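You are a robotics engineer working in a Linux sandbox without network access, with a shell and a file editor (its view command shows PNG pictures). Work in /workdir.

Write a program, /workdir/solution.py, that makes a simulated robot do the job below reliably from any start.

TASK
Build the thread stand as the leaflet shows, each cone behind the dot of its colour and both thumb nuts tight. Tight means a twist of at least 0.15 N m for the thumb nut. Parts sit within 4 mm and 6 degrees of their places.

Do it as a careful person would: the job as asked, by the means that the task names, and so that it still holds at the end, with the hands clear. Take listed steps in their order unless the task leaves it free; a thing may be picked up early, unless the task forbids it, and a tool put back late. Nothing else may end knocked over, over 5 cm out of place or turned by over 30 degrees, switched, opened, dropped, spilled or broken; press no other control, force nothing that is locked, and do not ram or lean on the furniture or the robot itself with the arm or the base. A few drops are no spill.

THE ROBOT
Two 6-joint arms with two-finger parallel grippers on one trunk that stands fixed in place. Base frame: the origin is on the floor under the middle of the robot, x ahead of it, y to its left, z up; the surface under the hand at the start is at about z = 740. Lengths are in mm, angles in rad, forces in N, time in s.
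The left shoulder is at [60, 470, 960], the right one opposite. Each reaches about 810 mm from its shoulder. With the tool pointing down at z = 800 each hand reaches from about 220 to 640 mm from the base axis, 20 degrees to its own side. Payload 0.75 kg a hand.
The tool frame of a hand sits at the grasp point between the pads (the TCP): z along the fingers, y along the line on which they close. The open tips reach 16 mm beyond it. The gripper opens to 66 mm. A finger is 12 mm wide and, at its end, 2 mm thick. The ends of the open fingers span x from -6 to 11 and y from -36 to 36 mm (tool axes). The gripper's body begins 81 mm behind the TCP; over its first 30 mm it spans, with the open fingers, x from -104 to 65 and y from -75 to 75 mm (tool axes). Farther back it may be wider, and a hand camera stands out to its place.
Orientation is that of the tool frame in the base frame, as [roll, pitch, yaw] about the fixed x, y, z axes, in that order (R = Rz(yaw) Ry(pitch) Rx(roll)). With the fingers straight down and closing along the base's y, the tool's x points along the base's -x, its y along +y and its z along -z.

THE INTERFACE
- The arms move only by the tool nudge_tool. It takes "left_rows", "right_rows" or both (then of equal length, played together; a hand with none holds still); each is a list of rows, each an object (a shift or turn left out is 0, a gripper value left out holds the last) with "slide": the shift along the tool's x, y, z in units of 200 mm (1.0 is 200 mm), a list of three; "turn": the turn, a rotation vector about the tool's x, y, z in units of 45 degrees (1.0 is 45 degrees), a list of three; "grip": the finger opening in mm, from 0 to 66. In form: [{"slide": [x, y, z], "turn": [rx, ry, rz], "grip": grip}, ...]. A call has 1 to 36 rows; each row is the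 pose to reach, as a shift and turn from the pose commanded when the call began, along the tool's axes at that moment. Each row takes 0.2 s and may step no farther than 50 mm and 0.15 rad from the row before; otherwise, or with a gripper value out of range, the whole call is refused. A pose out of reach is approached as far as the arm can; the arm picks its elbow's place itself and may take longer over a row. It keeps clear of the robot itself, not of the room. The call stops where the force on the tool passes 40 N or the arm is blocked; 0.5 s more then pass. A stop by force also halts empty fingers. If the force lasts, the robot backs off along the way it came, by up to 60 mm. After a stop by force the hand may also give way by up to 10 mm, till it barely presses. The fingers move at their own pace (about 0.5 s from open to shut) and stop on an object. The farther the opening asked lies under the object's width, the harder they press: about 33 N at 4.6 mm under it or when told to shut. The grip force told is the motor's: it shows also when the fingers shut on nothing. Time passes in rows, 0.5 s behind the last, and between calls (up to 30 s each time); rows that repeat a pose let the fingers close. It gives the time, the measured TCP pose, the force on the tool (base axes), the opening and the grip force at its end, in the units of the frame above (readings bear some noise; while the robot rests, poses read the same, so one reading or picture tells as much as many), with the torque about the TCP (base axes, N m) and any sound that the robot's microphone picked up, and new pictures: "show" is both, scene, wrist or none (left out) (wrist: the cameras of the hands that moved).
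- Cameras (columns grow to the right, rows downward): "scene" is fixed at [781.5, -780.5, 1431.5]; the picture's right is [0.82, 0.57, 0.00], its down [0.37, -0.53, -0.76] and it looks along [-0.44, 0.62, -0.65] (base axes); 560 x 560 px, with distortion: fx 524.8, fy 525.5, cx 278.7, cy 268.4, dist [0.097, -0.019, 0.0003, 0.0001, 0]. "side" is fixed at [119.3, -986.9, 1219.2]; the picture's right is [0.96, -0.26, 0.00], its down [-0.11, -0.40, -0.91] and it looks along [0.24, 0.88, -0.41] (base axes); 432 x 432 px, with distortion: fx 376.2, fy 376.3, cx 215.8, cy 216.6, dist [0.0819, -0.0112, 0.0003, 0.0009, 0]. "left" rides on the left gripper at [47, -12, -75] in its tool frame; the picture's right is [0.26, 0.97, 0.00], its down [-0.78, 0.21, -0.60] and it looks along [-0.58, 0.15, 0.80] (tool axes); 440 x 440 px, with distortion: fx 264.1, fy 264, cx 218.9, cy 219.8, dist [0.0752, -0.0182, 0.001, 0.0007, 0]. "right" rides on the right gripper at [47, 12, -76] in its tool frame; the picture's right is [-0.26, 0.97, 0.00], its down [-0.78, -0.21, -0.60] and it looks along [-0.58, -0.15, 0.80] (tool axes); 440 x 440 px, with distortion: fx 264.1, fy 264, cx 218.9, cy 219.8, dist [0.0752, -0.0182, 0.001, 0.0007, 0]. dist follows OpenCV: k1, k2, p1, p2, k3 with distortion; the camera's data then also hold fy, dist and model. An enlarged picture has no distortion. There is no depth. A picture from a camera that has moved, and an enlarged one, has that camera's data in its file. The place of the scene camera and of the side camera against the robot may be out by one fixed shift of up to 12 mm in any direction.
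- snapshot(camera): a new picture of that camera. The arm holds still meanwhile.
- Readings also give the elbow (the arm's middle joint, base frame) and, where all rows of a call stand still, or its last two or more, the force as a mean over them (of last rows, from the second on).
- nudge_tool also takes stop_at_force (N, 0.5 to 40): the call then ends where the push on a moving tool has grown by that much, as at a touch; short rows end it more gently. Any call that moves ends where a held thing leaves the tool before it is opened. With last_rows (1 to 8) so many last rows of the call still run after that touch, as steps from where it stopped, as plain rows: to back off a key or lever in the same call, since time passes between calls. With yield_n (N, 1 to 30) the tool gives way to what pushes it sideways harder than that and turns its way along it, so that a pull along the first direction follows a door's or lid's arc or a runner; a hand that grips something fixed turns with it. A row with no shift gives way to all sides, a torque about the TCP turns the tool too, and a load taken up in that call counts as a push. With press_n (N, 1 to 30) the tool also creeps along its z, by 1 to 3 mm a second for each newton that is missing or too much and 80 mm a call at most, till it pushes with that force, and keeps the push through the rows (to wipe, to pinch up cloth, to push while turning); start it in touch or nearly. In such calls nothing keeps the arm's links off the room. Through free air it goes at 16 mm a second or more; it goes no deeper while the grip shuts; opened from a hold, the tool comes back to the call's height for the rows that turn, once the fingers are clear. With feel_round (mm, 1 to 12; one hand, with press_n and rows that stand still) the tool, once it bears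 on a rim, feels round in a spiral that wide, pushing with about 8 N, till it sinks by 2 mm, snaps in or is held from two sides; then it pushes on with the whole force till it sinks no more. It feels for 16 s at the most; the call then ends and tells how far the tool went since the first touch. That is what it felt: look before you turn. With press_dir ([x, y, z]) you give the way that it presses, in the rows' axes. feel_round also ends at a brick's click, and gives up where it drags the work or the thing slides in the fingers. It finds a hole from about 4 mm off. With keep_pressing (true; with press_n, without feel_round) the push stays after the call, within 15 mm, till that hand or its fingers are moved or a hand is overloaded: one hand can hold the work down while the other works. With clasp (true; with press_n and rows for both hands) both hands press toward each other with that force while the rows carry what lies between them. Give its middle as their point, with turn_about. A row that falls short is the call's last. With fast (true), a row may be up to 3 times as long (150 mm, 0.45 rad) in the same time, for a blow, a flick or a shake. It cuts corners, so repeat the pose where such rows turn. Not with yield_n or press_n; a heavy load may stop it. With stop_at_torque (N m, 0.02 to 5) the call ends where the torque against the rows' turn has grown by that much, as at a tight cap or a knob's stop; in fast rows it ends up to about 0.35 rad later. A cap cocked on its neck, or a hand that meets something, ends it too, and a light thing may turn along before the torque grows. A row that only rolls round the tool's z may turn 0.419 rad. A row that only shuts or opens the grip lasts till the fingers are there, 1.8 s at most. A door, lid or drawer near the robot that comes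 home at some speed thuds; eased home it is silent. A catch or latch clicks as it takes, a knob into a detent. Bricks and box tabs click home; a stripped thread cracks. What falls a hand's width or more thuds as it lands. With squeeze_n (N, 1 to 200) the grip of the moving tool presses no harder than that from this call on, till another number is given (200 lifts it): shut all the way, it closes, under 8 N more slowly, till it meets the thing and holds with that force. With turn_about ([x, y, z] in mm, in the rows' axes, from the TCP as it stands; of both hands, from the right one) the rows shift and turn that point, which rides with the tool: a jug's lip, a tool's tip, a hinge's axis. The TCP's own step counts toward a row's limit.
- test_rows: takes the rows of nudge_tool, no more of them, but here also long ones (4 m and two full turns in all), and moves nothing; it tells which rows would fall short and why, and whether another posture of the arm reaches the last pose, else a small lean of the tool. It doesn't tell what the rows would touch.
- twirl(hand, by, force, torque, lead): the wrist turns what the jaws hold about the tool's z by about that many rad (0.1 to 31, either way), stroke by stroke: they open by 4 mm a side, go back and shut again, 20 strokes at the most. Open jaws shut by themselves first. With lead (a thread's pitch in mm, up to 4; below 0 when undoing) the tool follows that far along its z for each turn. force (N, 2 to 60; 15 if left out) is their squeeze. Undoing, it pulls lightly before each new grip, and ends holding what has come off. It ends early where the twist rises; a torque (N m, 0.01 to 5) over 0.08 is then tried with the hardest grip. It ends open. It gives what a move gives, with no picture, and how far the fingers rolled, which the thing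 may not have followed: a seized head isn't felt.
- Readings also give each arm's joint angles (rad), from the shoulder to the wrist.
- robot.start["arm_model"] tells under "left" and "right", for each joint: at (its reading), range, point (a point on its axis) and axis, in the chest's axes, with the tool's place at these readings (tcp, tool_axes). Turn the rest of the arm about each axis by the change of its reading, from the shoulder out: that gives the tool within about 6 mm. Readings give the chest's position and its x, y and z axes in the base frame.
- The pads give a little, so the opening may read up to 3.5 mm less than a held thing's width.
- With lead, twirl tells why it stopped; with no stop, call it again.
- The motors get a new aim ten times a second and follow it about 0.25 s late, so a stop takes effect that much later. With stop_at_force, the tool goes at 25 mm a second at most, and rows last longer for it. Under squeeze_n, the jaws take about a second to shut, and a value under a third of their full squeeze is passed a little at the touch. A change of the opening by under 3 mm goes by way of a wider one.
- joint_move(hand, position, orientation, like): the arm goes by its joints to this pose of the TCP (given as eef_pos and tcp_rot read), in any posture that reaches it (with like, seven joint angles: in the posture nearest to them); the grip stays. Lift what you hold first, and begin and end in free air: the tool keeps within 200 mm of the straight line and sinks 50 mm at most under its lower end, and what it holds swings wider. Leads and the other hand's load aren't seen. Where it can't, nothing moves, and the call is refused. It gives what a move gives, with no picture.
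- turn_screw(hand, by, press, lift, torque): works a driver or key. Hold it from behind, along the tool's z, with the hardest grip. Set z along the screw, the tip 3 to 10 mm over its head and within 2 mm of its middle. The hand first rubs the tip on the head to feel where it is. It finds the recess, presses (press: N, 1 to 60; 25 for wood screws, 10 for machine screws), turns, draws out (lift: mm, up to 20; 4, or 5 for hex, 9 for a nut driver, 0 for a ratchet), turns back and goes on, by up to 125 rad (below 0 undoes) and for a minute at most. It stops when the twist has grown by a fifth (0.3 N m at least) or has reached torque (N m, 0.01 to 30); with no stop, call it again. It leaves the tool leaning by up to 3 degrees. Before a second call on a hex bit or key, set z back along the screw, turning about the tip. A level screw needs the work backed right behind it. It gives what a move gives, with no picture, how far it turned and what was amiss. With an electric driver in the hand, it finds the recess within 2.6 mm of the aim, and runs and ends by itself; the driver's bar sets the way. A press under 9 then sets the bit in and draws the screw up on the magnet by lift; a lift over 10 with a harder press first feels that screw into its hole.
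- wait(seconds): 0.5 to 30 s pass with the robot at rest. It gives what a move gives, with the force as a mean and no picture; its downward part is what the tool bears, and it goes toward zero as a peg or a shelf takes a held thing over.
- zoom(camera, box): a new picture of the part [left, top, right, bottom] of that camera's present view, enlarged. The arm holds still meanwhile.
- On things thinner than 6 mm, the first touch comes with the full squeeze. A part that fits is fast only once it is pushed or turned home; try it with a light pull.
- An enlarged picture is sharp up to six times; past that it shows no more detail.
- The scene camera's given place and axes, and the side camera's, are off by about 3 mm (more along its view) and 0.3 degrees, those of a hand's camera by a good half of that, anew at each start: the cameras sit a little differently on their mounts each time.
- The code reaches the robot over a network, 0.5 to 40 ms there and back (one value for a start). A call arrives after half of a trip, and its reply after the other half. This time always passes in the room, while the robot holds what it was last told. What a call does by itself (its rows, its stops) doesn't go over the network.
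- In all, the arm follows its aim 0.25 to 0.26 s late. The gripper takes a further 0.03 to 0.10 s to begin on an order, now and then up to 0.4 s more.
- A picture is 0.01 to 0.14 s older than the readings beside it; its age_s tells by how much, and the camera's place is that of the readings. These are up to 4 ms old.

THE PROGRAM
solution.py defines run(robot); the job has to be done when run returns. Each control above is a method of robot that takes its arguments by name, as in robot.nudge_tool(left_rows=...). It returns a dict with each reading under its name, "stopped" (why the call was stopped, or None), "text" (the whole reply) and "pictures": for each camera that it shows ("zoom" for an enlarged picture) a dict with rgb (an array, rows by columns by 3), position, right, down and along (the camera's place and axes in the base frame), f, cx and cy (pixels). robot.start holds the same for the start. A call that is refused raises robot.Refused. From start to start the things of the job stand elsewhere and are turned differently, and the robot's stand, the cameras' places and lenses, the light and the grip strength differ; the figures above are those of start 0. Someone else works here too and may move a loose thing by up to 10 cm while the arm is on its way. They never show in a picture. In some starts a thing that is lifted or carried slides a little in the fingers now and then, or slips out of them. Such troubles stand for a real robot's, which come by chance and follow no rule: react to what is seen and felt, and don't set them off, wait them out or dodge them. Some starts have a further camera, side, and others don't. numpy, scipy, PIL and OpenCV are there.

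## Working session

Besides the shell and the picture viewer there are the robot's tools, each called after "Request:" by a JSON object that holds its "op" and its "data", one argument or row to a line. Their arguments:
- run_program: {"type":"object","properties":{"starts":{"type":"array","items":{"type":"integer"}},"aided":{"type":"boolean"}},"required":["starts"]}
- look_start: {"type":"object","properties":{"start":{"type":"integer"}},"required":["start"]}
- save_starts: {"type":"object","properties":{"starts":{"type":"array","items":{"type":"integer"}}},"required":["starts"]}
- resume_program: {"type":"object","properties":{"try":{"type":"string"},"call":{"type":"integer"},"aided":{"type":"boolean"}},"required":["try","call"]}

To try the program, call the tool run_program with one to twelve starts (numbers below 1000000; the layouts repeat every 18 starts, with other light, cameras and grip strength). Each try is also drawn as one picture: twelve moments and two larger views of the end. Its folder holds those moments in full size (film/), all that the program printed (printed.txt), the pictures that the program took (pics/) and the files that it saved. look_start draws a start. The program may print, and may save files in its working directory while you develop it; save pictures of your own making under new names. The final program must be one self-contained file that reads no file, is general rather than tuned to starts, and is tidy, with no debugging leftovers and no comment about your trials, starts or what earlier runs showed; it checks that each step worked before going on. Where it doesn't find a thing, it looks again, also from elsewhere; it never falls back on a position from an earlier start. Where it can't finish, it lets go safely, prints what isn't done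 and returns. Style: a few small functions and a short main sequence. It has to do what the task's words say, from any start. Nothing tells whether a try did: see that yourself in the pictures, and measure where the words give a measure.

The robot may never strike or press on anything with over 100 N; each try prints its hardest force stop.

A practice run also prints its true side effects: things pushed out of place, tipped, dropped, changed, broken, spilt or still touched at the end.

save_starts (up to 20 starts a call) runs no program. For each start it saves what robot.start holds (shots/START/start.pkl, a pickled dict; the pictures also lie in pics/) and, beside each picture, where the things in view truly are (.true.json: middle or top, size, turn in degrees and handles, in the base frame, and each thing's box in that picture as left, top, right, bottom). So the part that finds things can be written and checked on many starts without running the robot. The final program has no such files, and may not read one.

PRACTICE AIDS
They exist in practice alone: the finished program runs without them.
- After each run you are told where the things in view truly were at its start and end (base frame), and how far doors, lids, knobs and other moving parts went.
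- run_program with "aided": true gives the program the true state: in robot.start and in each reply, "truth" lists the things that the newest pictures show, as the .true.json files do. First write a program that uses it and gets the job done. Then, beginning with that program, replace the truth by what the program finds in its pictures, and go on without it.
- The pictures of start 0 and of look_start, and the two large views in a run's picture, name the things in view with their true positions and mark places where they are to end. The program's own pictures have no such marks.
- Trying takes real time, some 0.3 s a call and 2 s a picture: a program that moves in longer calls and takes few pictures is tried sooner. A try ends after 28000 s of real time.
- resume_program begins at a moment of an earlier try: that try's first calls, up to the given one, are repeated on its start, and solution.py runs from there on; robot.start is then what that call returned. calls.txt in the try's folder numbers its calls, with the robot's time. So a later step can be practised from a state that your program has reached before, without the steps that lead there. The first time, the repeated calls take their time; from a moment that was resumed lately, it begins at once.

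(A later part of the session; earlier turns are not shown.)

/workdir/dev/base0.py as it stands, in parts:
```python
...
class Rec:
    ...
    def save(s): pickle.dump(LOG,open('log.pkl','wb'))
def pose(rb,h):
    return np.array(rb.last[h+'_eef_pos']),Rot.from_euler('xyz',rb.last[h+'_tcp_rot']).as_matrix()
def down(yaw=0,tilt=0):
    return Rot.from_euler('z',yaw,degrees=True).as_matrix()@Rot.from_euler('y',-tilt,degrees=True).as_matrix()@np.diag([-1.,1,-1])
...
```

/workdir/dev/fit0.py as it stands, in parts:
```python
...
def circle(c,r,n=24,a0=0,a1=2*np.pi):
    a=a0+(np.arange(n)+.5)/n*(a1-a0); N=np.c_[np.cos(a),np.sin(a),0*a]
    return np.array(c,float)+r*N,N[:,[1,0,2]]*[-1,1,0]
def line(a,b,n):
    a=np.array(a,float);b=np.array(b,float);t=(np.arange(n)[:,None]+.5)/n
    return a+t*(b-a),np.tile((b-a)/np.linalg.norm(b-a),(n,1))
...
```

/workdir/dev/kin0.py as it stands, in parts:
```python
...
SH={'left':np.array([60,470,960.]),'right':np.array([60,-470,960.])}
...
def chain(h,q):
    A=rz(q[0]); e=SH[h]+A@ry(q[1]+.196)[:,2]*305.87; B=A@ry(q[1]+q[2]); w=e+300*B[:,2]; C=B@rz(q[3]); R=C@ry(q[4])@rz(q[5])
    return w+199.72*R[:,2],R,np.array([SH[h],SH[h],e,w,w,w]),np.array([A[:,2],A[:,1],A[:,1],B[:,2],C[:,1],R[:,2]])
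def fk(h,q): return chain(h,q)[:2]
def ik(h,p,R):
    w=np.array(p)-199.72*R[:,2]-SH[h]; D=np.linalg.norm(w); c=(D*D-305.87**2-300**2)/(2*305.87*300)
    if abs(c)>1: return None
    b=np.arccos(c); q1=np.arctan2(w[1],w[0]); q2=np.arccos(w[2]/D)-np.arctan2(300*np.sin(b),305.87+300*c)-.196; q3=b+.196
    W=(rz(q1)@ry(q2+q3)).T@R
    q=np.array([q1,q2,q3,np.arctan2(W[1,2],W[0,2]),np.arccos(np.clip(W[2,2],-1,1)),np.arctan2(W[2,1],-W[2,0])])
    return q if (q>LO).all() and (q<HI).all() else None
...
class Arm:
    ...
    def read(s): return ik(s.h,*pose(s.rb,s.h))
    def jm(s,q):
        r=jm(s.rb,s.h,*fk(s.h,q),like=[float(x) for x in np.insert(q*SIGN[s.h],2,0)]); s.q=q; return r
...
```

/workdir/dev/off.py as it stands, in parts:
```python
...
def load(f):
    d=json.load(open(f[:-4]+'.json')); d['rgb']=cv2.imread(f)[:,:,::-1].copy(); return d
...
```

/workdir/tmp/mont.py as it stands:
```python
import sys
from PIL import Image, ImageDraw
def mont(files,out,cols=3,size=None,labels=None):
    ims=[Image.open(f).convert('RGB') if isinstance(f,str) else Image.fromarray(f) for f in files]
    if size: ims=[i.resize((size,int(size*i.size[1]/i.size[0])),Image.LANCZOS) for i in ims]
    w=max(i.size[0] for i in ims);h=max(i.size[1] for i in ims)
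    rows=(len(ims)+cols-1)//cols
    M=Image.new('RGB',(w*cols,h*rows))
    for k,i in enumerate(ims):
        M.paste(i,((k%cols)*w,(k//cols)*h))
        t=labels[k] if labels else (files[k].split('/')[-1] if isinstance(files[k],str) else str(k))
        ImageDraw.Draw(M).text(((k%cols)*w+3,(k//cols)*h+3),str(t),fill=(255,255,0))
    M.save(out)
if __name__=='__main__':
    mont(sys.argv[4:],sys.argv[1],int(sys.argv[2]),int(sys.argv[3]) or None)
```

Request:
{"op": "run_program", "data": {
  "starts": [2],
  "aided": true
}}

```text
start 2: the program ran to its end; ended at 34 s after 37 calls; force stops 0; side effects: none; picture: runs/006_start2/film.png
truly, at the start (base frame, mm): thread stand base middle [452.0, 58.0, 790.0], turned -96.0 degrees; cone dish middle [308.0, -458.0, 749.0], turned 45.0 degrees; cone holder middle [288.0, 333.0, 766.0], turned -90.0 degrees; yellow overlock cone middle [528.0, 443.0, 802.0], turned -90.0 degrees; cone dish middle [640.0, -380.0, 749.0], turned -147.0 degrees; cone holder middle [444.0, 548.0, 760.0], turned 133.0 degrees; green overlock cone middle [528.0, 333.0, 802.0], turned -90.0 degrees; cone dish middle [425.0, -317.0, 755.0], turned 111.0 degrees; cone holder middle [638.0, 348.0, 760.0], turned -1.0 degrees; red overlock cone middle [440.0, 443.0, 802.0], turned -90.0 degrees; cone dish middle [323.0, -241.0, 755.0], turned 87.0 degrees; cone holder middle [360.0, 443.0, 766.0], turned -90.0 degrees; blue overlock cone middle [440.0, 333.0, 802.0], turned -90.0 degrees; thread guide bar middle [278.0, 52.0, 764.0], turned -94.0 degrees; square post middle [528.0, -218.0, 856.0], turned -90.0 degrees; square post middle [528.0, -318.0, 856.0], turned -90.0 degrees
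truly, at the end (base frame, mm): thread stand base middle [452.0, 58.0, 790.0], turned -96.0 degrees; cone dish middle [308.0, -458.0, 749.0], turned 45.0 degrees; cone holder middle [288.0, 333.0, 766.0], turned -90.0 degrees; yellow overlock cone middle [528.0, 443.0, 802.0], turned -90.0 degrees; cone dish middle [640.0, -380.0, 749.0], turned -147.0 degrees; cone holder middle [444.0, 548.0, 760.0], turned 133.0 degrees; green overlock cone middle [528.0, 333.0, 802.0], turned -90.0 degrees; cone dish middle [425.0, -317.0, 755.0], turned 111.0 degrees; cone holder middle [638.0, 348.0, 760.0], turned -1.0 degrees; red overlock cone middle [440.0, 443.0, 802.0], turned -90.0 degrees; cone dish middle [323.0, -241.0, 755.0], turned 87.0 degrees; cone holder middle [360.0, 443.0, 766.0], turned -90.0 degrees; blue overlock cone middle [440.0, 333.0, 802.0], turned -90.0 degrees; thread guide bar middle [278.0, 52.0, 764.0], turned -94.0 degrees; square post middle [528.0, -218.0, 856.0], turned -90.0 degrees; square post middle [528.0, -318.0, 856.0], turned -90.0 degrees
48.48671054840088
```

```bash
cd /workdir; python3 tmp/mont.py tmp/c.png 4 0 $(ls runs/006_start2/pics/*zoom.png)
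```

```text
(no output)
```

View /workdir/tmp/b.png

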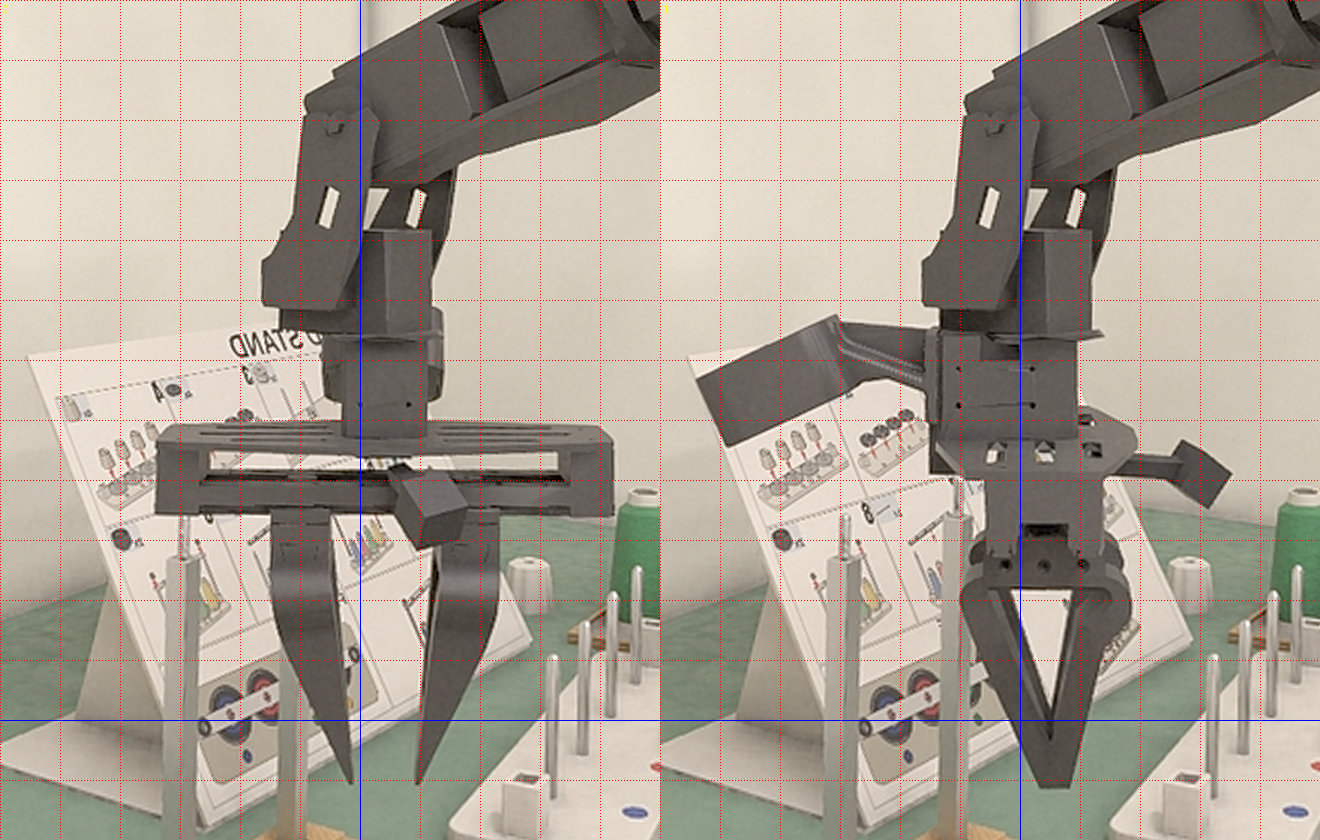

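View /workdir/tmp/c.png

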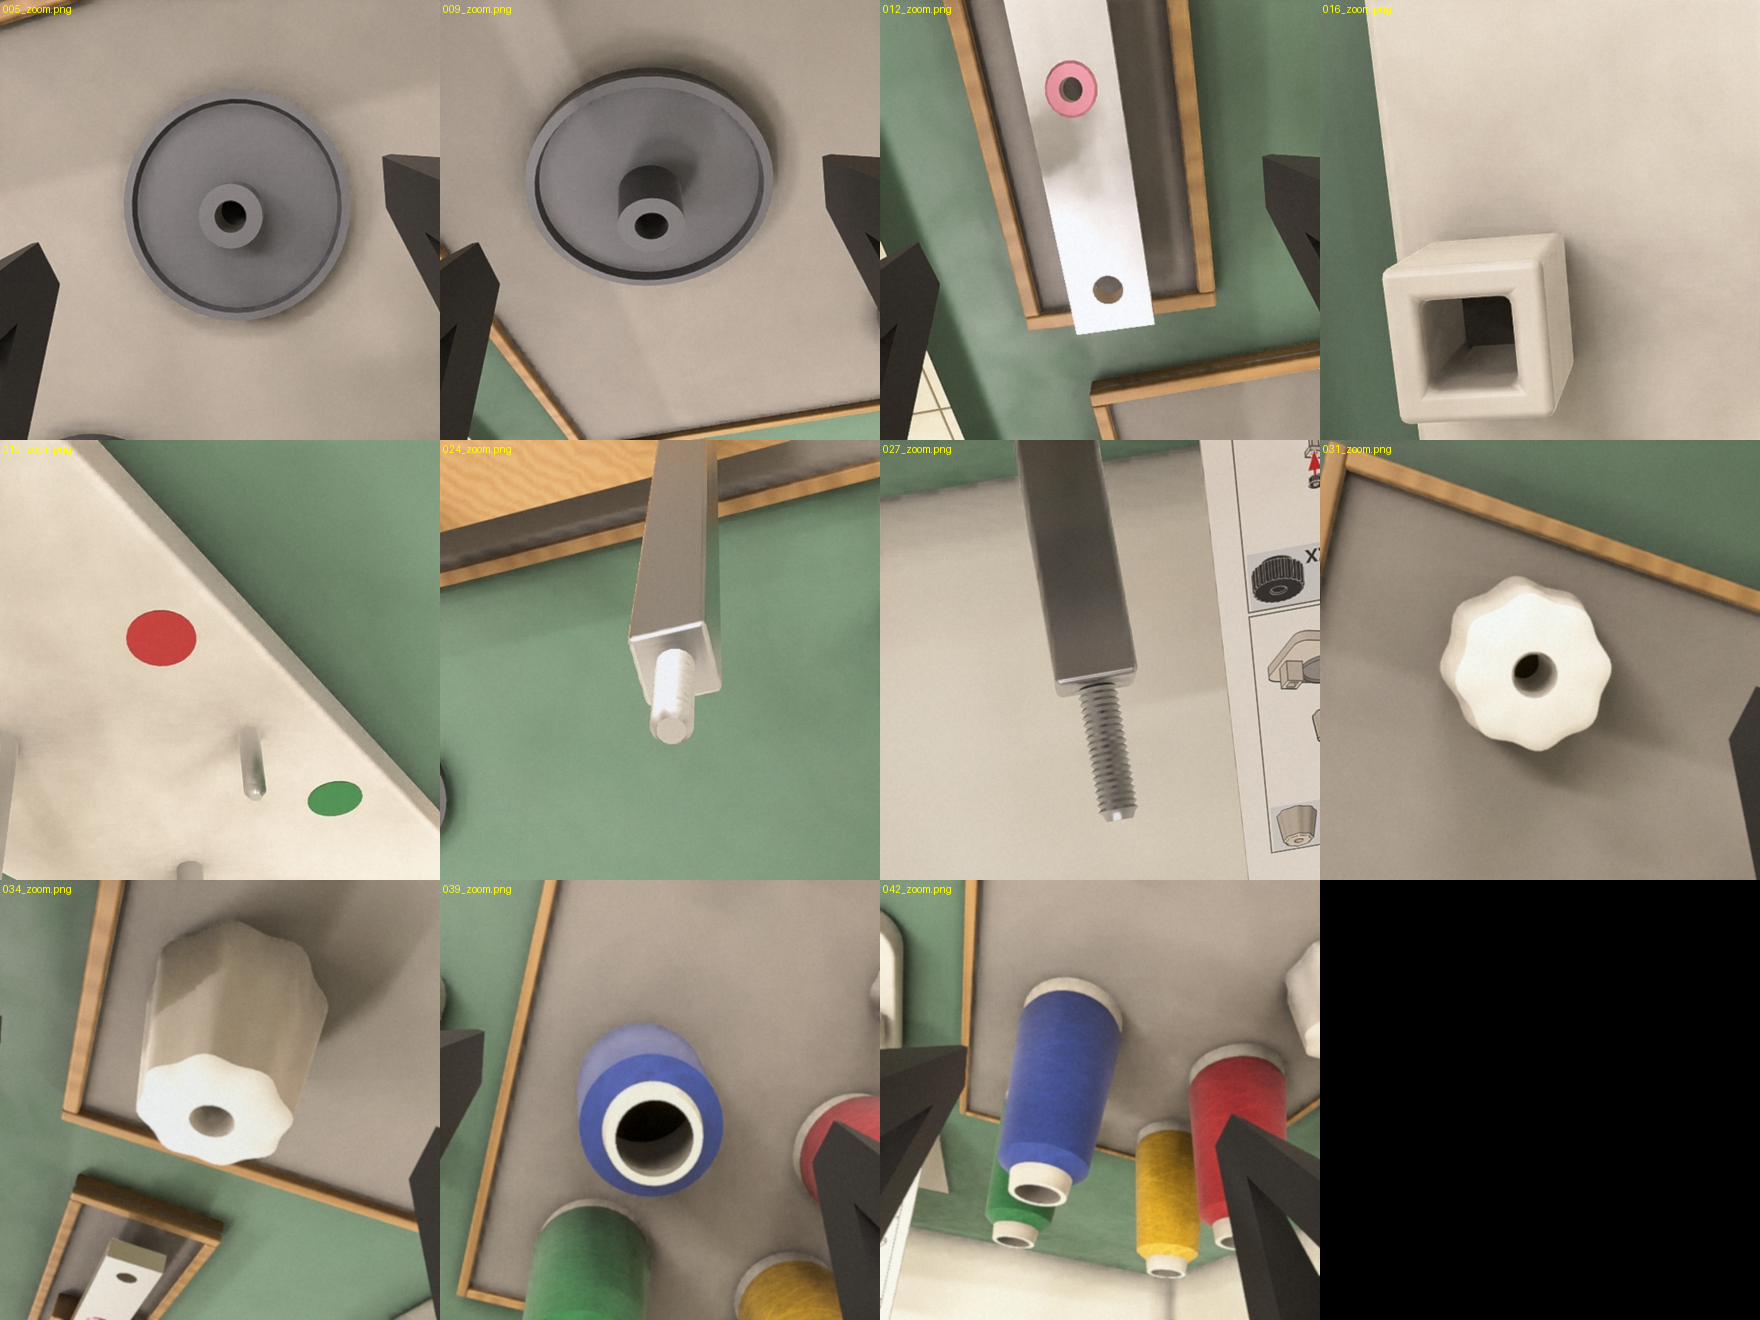

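View /workdir/tmp/a.png

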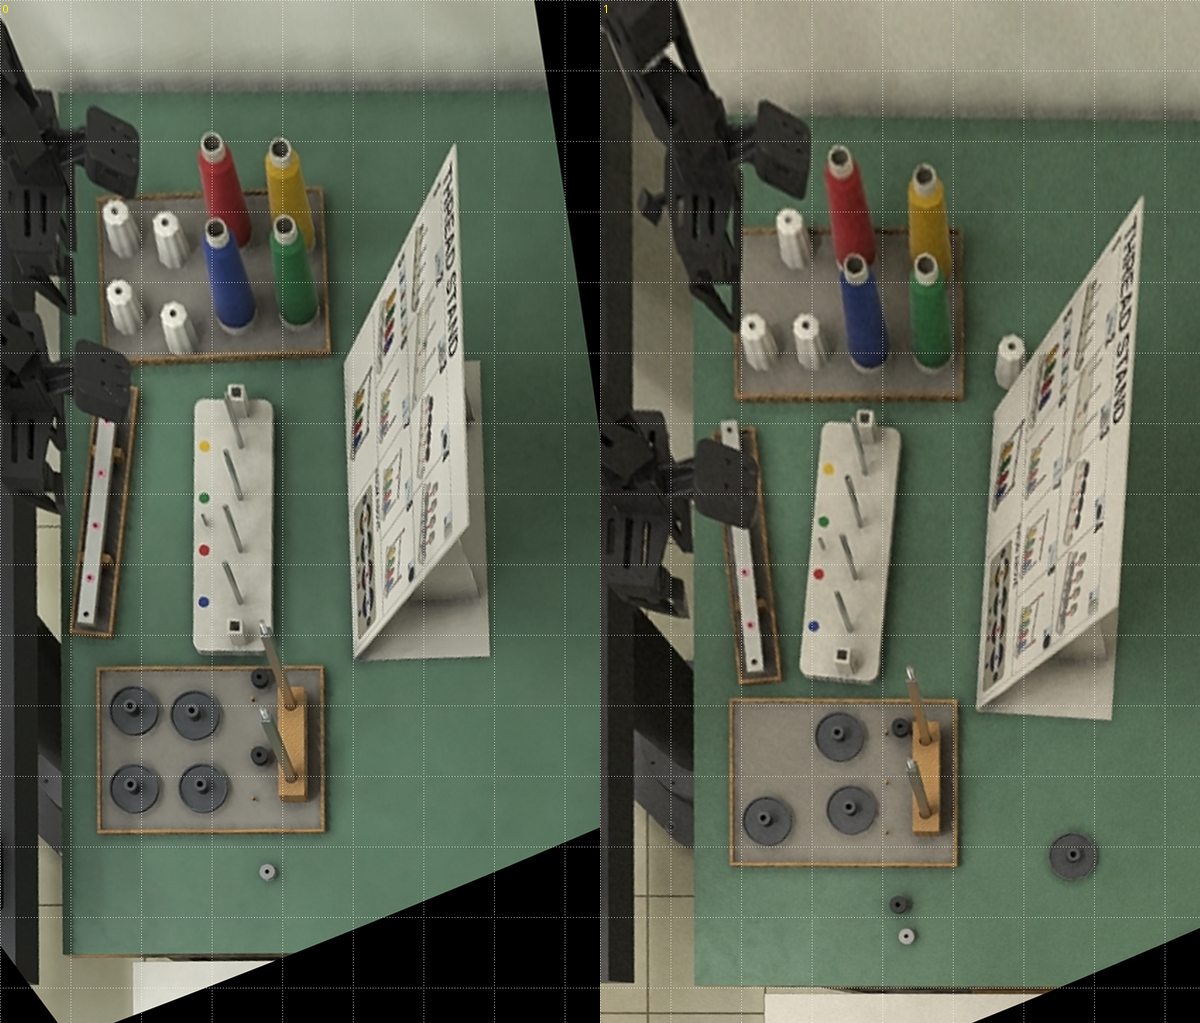

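```bash
cd /workdir
cat dev/base0.py dev/kin0.py > solution.py; cat >> solution.py <<'E'
def run(robot):
    rb=Rec(robot); t0=time.time(); D=[]
    A={h:Arm(rb,h) for h in SH}
    def both(tag,seq,**kw):
        rows={}
        for h,a in A.items():
            p0,R0=fk(h,a.q); rows[h+'_rows']=[]
            for d in seq:
                p,R=fk(h,Q[h]+np.radians(d)); rows[h+'_rows'].append({'slide':list(R0.T@(p-p0)/200),'turn':list(Rot.from_matrix(R0.T@R).as_rotvec()/(np.pi/4))})
            a.q=Q[h]+np.radians(seq[-1])
        rb.nudge_tool(**rows,**kw); note(tag)
    def note(tag): D.append((tag,{h:(np.degrees(a.q-Q[h]),np.degrees(a.read()-Q[h])) for h,a in A.items()}))
    try:
        Q={'right':ik('right',[400,-60,900],down(50)),'left':ik('left',[280,200,900],down(-50))}
        for h in A: A[h].jm(Q[h])
        note('jm'); both('hold',[np.zeros(6)])
        u=np.array([.5,1,-1,1,1,1]); 
        for k in list(range(1,11))+list(range(9,-9,-1))+list(range(-7,1)): both('st',[u*k*.2])
        for i in range(3): rb.wait(seconds=2); note('wait')
        for s in (1,-1,1,-1):
            both('far',[u*s*3,u*s*3]); both('back',[u*s*1.5,u*0]); both('hold',[u*0]); rb.wait(seconds=2); note('wait')
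        w=np.array([.5,1.6,-1.2,.8,.8,.8])
        for c in (0,0,.1,.2,.3,.2,.1,0,1,0):
            both('dither',[u*c+w*a for a in (1,-.85,.7,-.55,.4,-.25,.1,0)])
        for c in (0,0,.1,.2,.3,.2,.1,0,1,0):
            both('oneside',[u*c+w*a for a in (1.6,1.6,.6,0)])
    finally:
        rb.save(); pickle.dump(D,open('D.pkl','wb')); print(time.time()-t0)
E
```

```text
(no output)
```

Request:
{"op": "run_program", "data": {
  "starts": [3],
  "aided": true
}}

```text
start 3: the program ran to its end; ended at 92 s after 78 calls; force stops 0; side effects: none; picture: runs/007_start3/film.png
truly, at the start (base frame, mm): thread stand base middle [445.0, 44.0, 790.0], turned -91.0 degrees; cone dish middle [302.0, -323.0, 755.0], turned -90.0 degrees; cone holder middle [298.0, 344.0, 766.0], turned -88.0 degrees; yellow overlock cone middle [533.0, 452.0, 802.0], turned -91.0 degrees; cone dish middle [302.0, -213.0, 755.0], turned -90.0 degrees; cone holder middle [294.0, 453.0, 766.0], turned -88.0 degrees; green overlock cone middle [538.0, 353.0, 802.0], turned -88.0 degrees; cone dish middle [399.0, -323.0, 755.0], turned -90.0 degrees; cone holder middle [372.0, 313.0, 766.0], turned 110.0 degrees; red overlock cone middle [445.0, 460.0, 802.0], turned -88.0 degrees; cone dish middle [388.0, -220.0, 755.0], turned 5.0 degrees; cone holder middle [362.0, 437.0, 766.0], turned 140.0 degrees; blue overlock cone middle [450.0, 350.0, 802.0], turned -88.0 degrees; thread guide bar middle [261.0, 72.0, 764.0], turned -96.0 degrees; square post middle [528.0, -218.0, 856.0], turned -90.0 degrees; square post middle [528.0, -318.0, 856.0], turned -90.0 degrees
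truly, at the end (base frame, mm): thread stand base middle [445.0, 44.0, 790.0], turned -91.0 degrees; cone dish middle [302.0, -323.0, 755.0], turned -90.0 degrees; cone holder middle [298.0, 344.0, 766.0], turned -88.0 degrees; yellow overlock cone middle [533.0, 452.0, 802.0], turned -91.0 degrees; cone dish middle [302.0, -213.0, 755.0], turned -90.0 degrees; cone holder middle [294.0, 453.0, 766.0], turned -88.0 degrees; green overlock cone middle [538.0, 353.0, 802.0], turned -88.0 degrees; cone dish middle [399.0, -323.0, 755.0], turned -90.0 degrees; cone holder middle [372.0, 313.0, 766.0], turned 110.0 degrees; red overlock cone middle [445.0, 460.0, 802.0], turned -88.0 degrees; cone dish middle [388.0, -220.0, 755.0], turned 5.0 degrees; cone holder middle [362.0, 437.0, 766.0], turned 140.0 degrees; blue overlock cone middle [450.0, 350.0, 802.0], turned -88.0 degrees; thread guide bar middle [261.0, 72.0, 764.0], turned -96.0 degrees; square post middle [528.0, -218.0, 856.0], turned -90.0 degrees; square post middle [528.0, -318.0, 856.0], turned -90.0 degrees
76.50139045715332
```

```bash
cd /workdir; python3 -c "import matplotlib" ; cat > tmp/plot.py <<'E'
import numpy as np, cv2
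def plot(series,w=700,h=220,title=''):
    im=np.full((h,w,3),255,np.uint8); al=np.concatenate([np.asarray(s,float) for s in series]); lo,hi=al.min(),al.max()+1e-9; n=max(len(s) for s in series)
    Y=lambda v:int(h-10-(v-lo)/(hi-lo)*(h-20)); st=10**np.floor(np.log10((hi-lo)/2))
    for g in np.arange(np.ceil(lo/st)*st,hi,st): cv2.line(im,(0,Y(g)),(w,Y(g)),(220,220,220)); cv2.putText(im,f'{g:.3g}',(0,Y(g)),0,.3,(0,0,0))
    for s,c in zip(series,[(0,0,255),(255,0,0),(0,160,0),(0,0,0),(200,0,200)]):
        P=np.array([[20+i*(w-30)/n,Y(v)] for i,v in enumerate(s)],np.int32); cv2.polylines(im,[P],False,c)
        for p in P: cv2.circle(im,tuple(p),2,c,-1)
    cv2.putText(im,title,(60,14),0,.5,(0,0,0)); return im
E
python3 - <<'E'
import sys; sys.path.insert(0,'dev')
from off import *
from plot import plot
D=pickle.load(open('runs/007_start3/D.pkl','rb'))
mont([plot([[d[1][h][k][j] for d in D] for k in (0,1)],title=f'{h} q{j+1}') for j in range(5) for h in ('right','left')],'tmp/a.png',2)
for d in D[-20:]: print(d[0][:3],d[1]['right'][1]-d[1]['right'][0],d[1]['left'][1]-d[1]['left'][0])
E
```

```text
dit [ 0.03  1.33  0.65 -0.03  0.03 -0.07] [ 0.12  0.9   0.56  0.09 -0.25 -0.04]
dit [-0.09  1.37  0.33 -0.03  0.02 -0.31] [-0.17  0.97  0.35  0.07  0.   -0.5 ]
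dit [-0.01  1.28  0.41 -0.17 -0.07  0.25] [ 0.11  1.01  0.36  0.12 -0.04 -0.17]
dit [-0.14  1.18  0.26  0.13  0.07 -0.35] [ 0.1   0.88  0.42  0.02 -0.01  0.05]
dit [ 0.06  1.32  0.51 -0.06  0.05  0.04] [ 0.03  0.89  0.46  0.13 -0.16  0.18]
dit [0.03 1.34 0.66 0.03 0.1  0.07] [ 0.11  0.89  0.61  0.1  -0.38  0.14]
dit [0.02 1.49 0.32 0.13 0.1  0.05] [-0.08  0.76  0.63  0.12 -0.29 -0.24]
dit [ 0.15  1.54  0.66 -0.   -0.43  0.27] [ 0.04  0.82  0.41 -0.13  0.08  0.1 ]
dit [-0.07  1.12  0.71 -0.2  -0.33 -0.01] [ 0.01  0.63  0.61  0.19 -0.08  0.  ]
dit [ 0.09  1.59  0.71 -0.19 -0.    0.13] [-0.12  0.87  0.38  0.08  0.   -0.17]
one [-0.06  2.07  0.01  0.22  0.38 -0.21] [ 0.13  1.56 -0.1   0.08  0.32  0.09]
one [ 0.16  2.34 -0.44  0.04  0.27  0.04] [ 0.07  1.48 -0.01  0.21  0.37 -0.15]
one [0.32 2.14 0.13 0.03 0.2  0.42] [ 0.11  1.47 -0.05  0.25  0.38  0.11]
one [0.21 2.21 0.05 0.16 0.23 0.17] [ 0.11  1.31  0.09  0.35  0.41 -0.09]
one [ 0.03  2.46 -0.36  0.19  0.4   0.2 ] [ 0.26  1.25  0.2  -0.06  0.26  0.39]
one [ 0.19  2.36 -0.13 -0.06  0.15  0.58] [-0.03  1.38 -0.03  0.49  0.35 -0.08]
one [ 0.01  2.26  0.02  0.14 -0.04  0.2 ] [ 0.09  1.36 -0.   -0.01  0.31  0.33]
one [ 0.    2.73 -0.62  0.11  0.41 -0.01] [ 0.01  1.38 -0.03  0.21  0.26 -0.1 ]
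one [0.26 2.05 0.25 0.02 0.11 0.34] [-0.15  1.2   0.17  0.2   0.25  0.08]
one [ 0.18  2.46 -0.55  0.13  0.61  0.45] [0.22 1.38 0.06 0.22 0.28 0.22]Traceback (most recent call last):
  File "<string>", line 1, in <module>
    import matplotlib
ModuleNotFoundError: No module named 'matplotlib'
```

View /workdir/tmp/a.png

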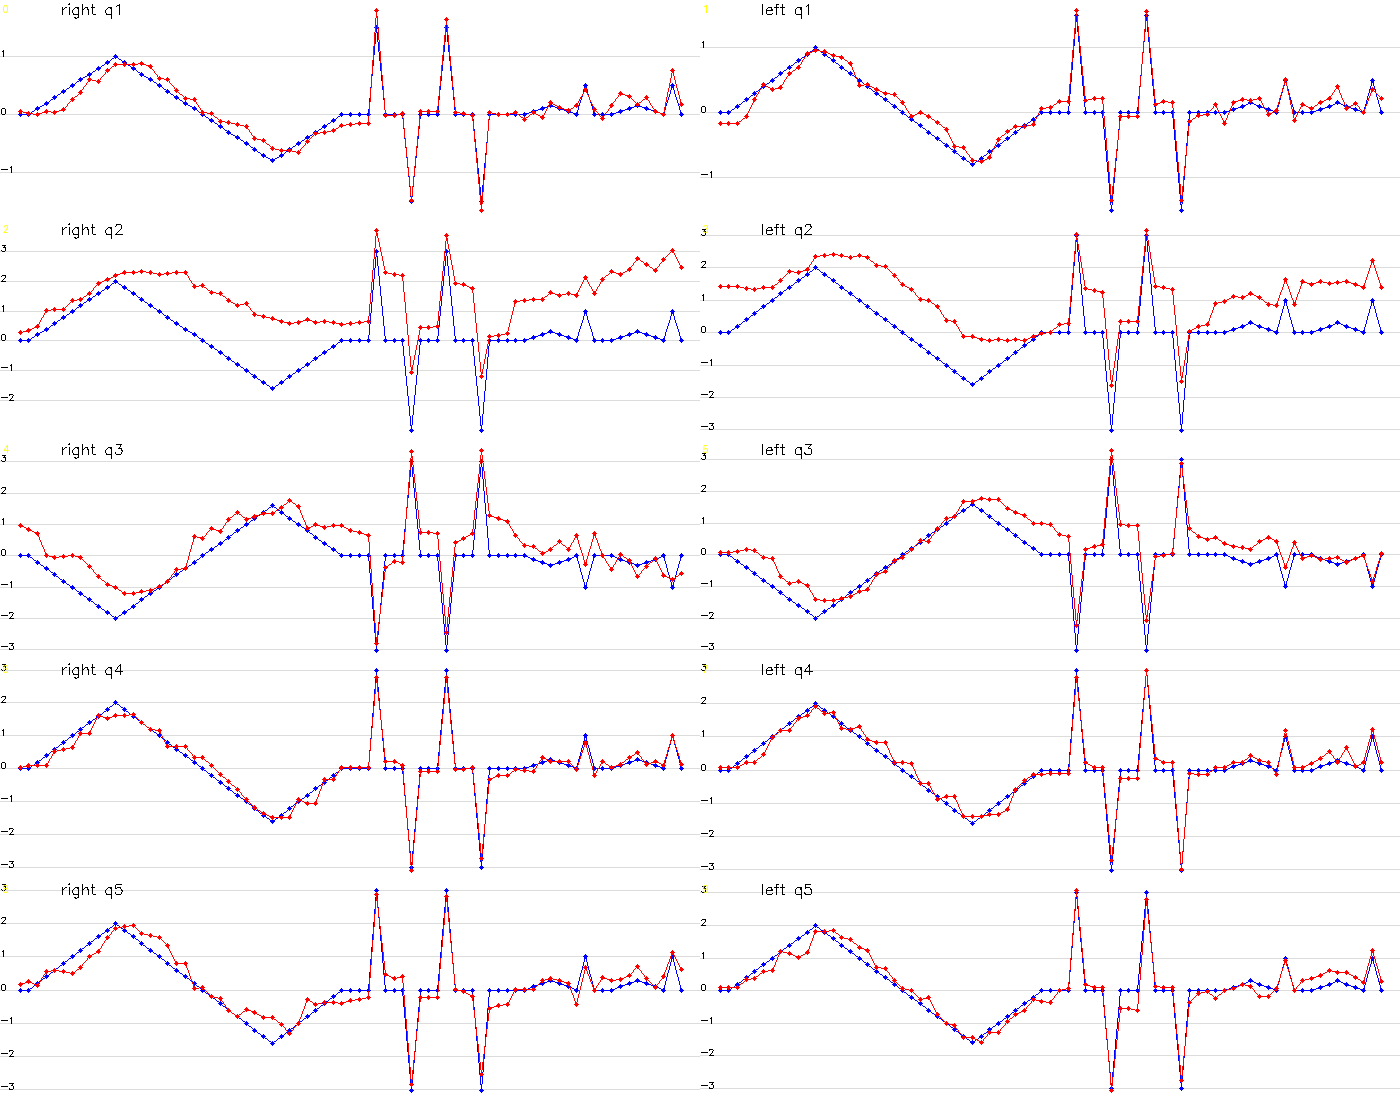

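```bash
cd /workdir; cat dev/base0.py dev/kin0.py > solution.py; cat >> solution.py <<'E'
def run(robot):
    rb=Rec(robot); t0=time.time(); D=[]
    A={h:Arm(rb,h) for h in SH}
    def both(tag,seq,**kw):
        rows=[{'slide':[x/200 for x in d]} for d in seq]
        rb.nudge_tool(left_rows=rows,right_rows=rows,**kw); note(tag)
    def note(tag): D.append((tag,{h:(pose(rb,h)[0]-fk(h,Q[h])[0],np.array(rb.last[h+'_wrist_force']),np.degrees(a.read()-Q[h])) for h,a in A.items()}))
    try:
        Q={'right':ik('right',[400,-60,900],down(50)),'left':ik('left',[280,200,900],down(-50))}
        for h in A: A[h].jm(Q[h])
        dith=[np.array([6,5,12])*a for a in (1,-.85,.7,-.55,.4,-.25,.1,0)]
        both('dither',dith)
        for i in range(10): both('zero',[[0,0,0]])
        for i in range(10): both('tiny',[[0,0,.02]])
        for i in range(15): both('y.2',[[0,.2,0]])
        for i in range(15): both('y.3',[[0,.3,0]]*3)
        for i in range(10): both('y.3s',[[0,.3,0]],stop_at_force=20)
        for i in range(10): both('zz',[[0,0,5],[0,0,0]])
        for i in range(10): both('dith',dith+[[0,0,0]]*3)
    finally:
        rb.save(); pickle.dump(D,open('D.pkl','wb')); print(time.time()-t0)
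E
```

```text
(no output)
```

Request:
{"op": "run_program", "data": {
  "starts": [3],
  "aided": true
}}

```text
start 3: the program ran to its end; ended at 91 s after 83 calls; force stops 0; side effects: none; picture: runs/008_start3/film.png
truly, at the start (base frame, mm): thread stand base middle [445.0, 44.0, 790.0], turned -91.0 degrees; cone dish middle [302.0, -323.0, 755.0], turned -90.0 degrees; cone holder middle [298.0, 344.0, 766.0], turned -88.0 degrees; yellow overlock cone middle [533.0, 452.0, 802.0], turned -91.0 degrees; cone dish middle [302.0, -213.0, 755.0], turned -90.0 degrees; cone holder middle [294.0, 453.0, 766.0], turned -88.0 degrees; green overlock cone middle [538.0, 353.0, 802.0], turned -88.0 degrees; cone dish middle [399.0, -323.0, 755.0], turned -90.0 degrees; cone holder middle [372.0, 313.0, 766.0], turned 110.0 degrees; red overlock cone middle [445.0, 460.0, 802.0], turned -88.0 degrees; cone dish middle [388.0, -220.0, 755.0], turned 5.0 degrees; cone holder middle [362.0, 437.0, 766.0], turned 140.0 degrees; blue overlock cone middle [450.0, 350.0, 802.0], turned -88.0 degrees; thread guide bar middle [261.0, 72.0, 764.0], turned -96.0 degrees; square post middle [528.0, -218.0, 856.0], turned -90.0 degrees; square post middle [528.0, -318.0, 856.0], turned -90.0 degrees
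truly, at the end (base frame, mm): thread stand base middle [445.0, 44.0, 790.0], turned -91.0 degrees; cone dish middle [302.0, -323.0, 755.0], turned -90.0 degrees; cone holder middle [298.0, 344.0, 766.0], turned -88.0 degrees; yellow overlock cone middle [533.0, 452.0, 802.0], turned -91.0 degrees; cone dish middle [302.0, -213.0, 755.0], turned -90.0 degrees; cone holder middle [294.0, 453.0, 766.0], turned -88.0 degrees; green overlock cone middle [538.0, 353.0, 802.0], turned -88.0 degrees; cone dish middle [399.0, -323.0, 755.0], turned -90.0 degrees; cone holder middle [372.0, 313.0, 766.0], turned 110.0 degrees; red overlock cone middle [445.0, 460.0, 802.0], turned -88.0 degrees; cone dish middle [388.0, -220.0, 755.0], turned 5.0 degrees; cone holder middle [362.0, 437.0, 766.0], turned 140.0 degrees; blue overlock cone middle [450.0, 350.0, 802.0], turned -88.0 degrees; thread guide bar middle [261.0, 72.0, 764.0], turned -96.0 degrees; square post middle [528.0, -218.0, 856.0], turned -90.0 degrees; square post middle [528.0, -318.0, 856.0], turned -90.0 degrees
75.38715648651123
```

```bash
cd /workdir; python3 - <<'E'
import sys; sys.path.insert(0,'dev')
from off import *
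from plot import plot
D=pickle.load(open('runs/008_start3/D.pkl','rb'))
R={h:Rot.from_euler('z',a,degrees=True).as_matrix() for h,a in (('right',50),('left',-50))}
mont([plot([[(d[1][h][k]@R[h])[j] for d in D] for k in (0,1)],title=f'{h} {"rtz"[j]} blue pos red force',h=280) for j in range(3) for h in ('right','left')],'tmp/a.png',2)
E
```

```text
(no output)
```

View /workdir/tmp/a.png

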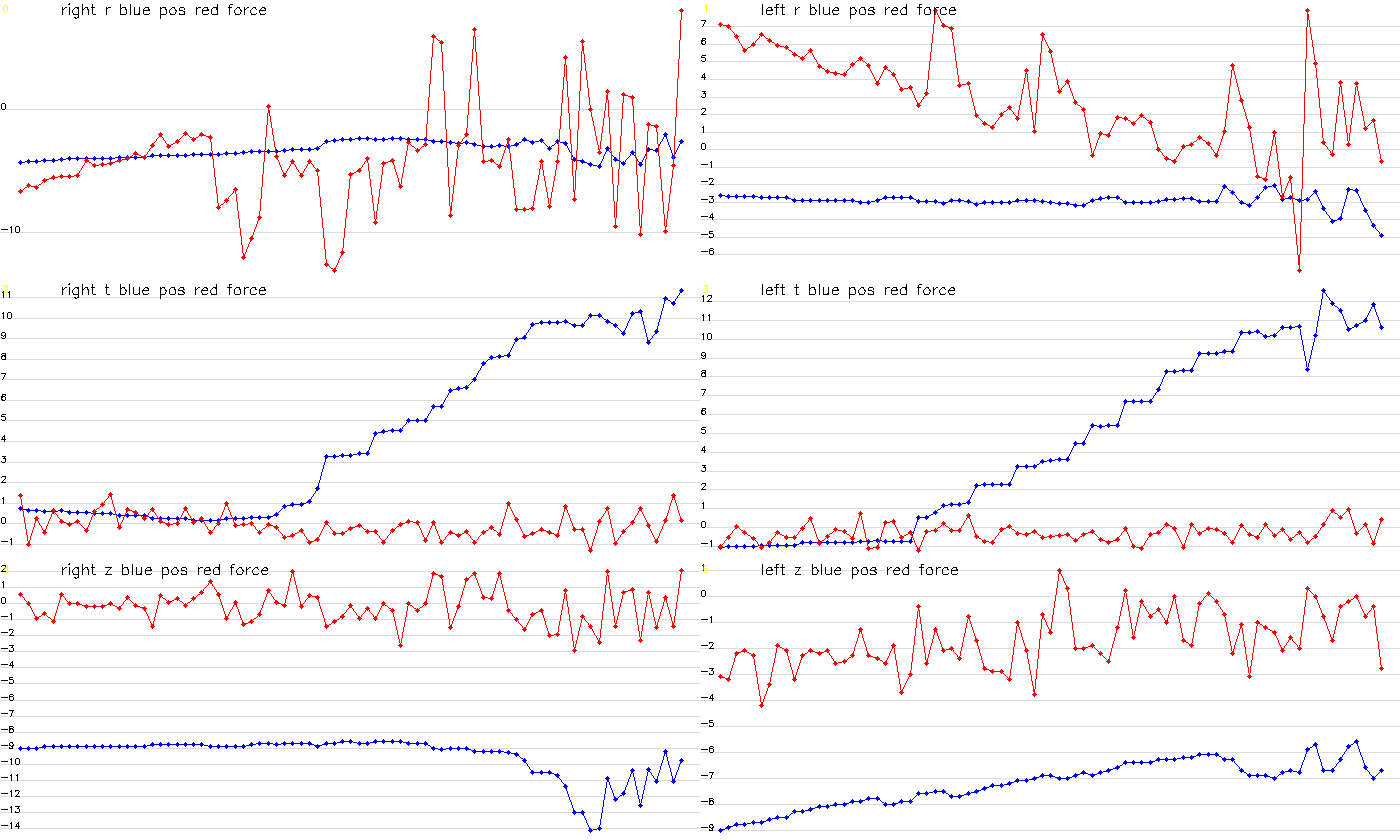

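```bash
cd /workdir
cat > tmp/t4.py <<'E'
import sys; sys.path.insert(0,'dev')
from off import *
exec(open('dev/kin0.py').read())
def P(r,h): return np.array(r[h+'_eef_pos']),Rot.from_euler('xyz',r[h+'_tcp_rot']).as_matrix()
for run in ('004_start0','004_start9'):
  L=pickle.load(open(f'runs/{run}/log.pkl','rb'))
  for h in SH:
    D=[]
    for lp,l in zip(L,L[1:]):
        if l[0]=='joint_move' and l[1]['hand']==h: p,R=np.array(l[1]['position']),Rot.from_euler('xyz',l[1]['orientation']).as_matrix()
        elif h+'_rows' in l[1]:
            r=l[1][h+'_rows'][-1]; p=p+R@r['slide']*200; R=R@Rot.from_rotvec(np.array(r['turn'])*np.pi/4).as_matrix()
            c=ik(h,p,R); q=ik(h,*P(l[2],h)); q0=ik(h,*P(lp[2],h)); pp,RR,O,A=chain(h,q)
            ms=[(.8,(O[1]+O[2]*2)/3,1),(.85,(O[2]+O[3])/2,2),(.9,pp+RR@[-12,0,-105],5)]
            tau=np.array([sum(np.cross(x-O[i],[0,0,-9.81e-3*m])@A[i] for m,x,k in ms if k>=i) for i in range(6)])
            if q[2]>.9: D.append((np.degrees(q-c),tau,np.degrees(q-q0)))
    e,tau,dq=map(np.array,zip(*D)); s=''
    for j in range(6):
        k=abs(dq[:,j])>1; A=np.c_[tau[k,j],-np.sign(dq[k,j])*(abs(tau[k,j]) if j==1 else 1)]; x=np.linalg.lstsq(A,e[k,j],rcond=None)[0]; s+=f' | {x} {np.std(e[k,j]-A@x):.2f}'
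    print(run,h,len(e),s,tau.mean(0)[1:3])
E
python3 tmp/t4.py
```

```text
004_start0 left 23  | [ 0.   -0.02] 0.21 | [0.13 0.1 ] 0.27 | [0.08 0.43] 0.49 | [1.21 0.34] 0.22 | [0.26 0.31] 0.31 | [-14.33   0.28] 0.24 [8.24 3.74]
004_start0 right 20  | [ 0.   -0.09] 0.28 | [0.14 0.11] 0.38 | [0.09 0.5 ] 0.73 | [0.59 0.21] 0.22 | [1.31 0.31] 0.45 | [36.71  0.27] 0.24 [8.54 3.89]
004_start9 left 20  | [ 0.   -0.05] 0.22 | [0.13 0.11] 0.27 | [0.16 0.67] 0.38 | [0.17 0.37] 0.25 | [0.84 0.4 ] 0.28 | [51.06  0.25] 0.18 [8.38 3.7 ]
004_start9 right 18  | [ 0.   -0.16] 0.16 | [0.13 0.1 ] 0.23 | [0.11 0.52] 0.36 | [1.17 0.34] 0.18 | [-0.58  0.42] 0.29 | [-19.16   0.3 ] 0.18 [8.46 3.79]
```

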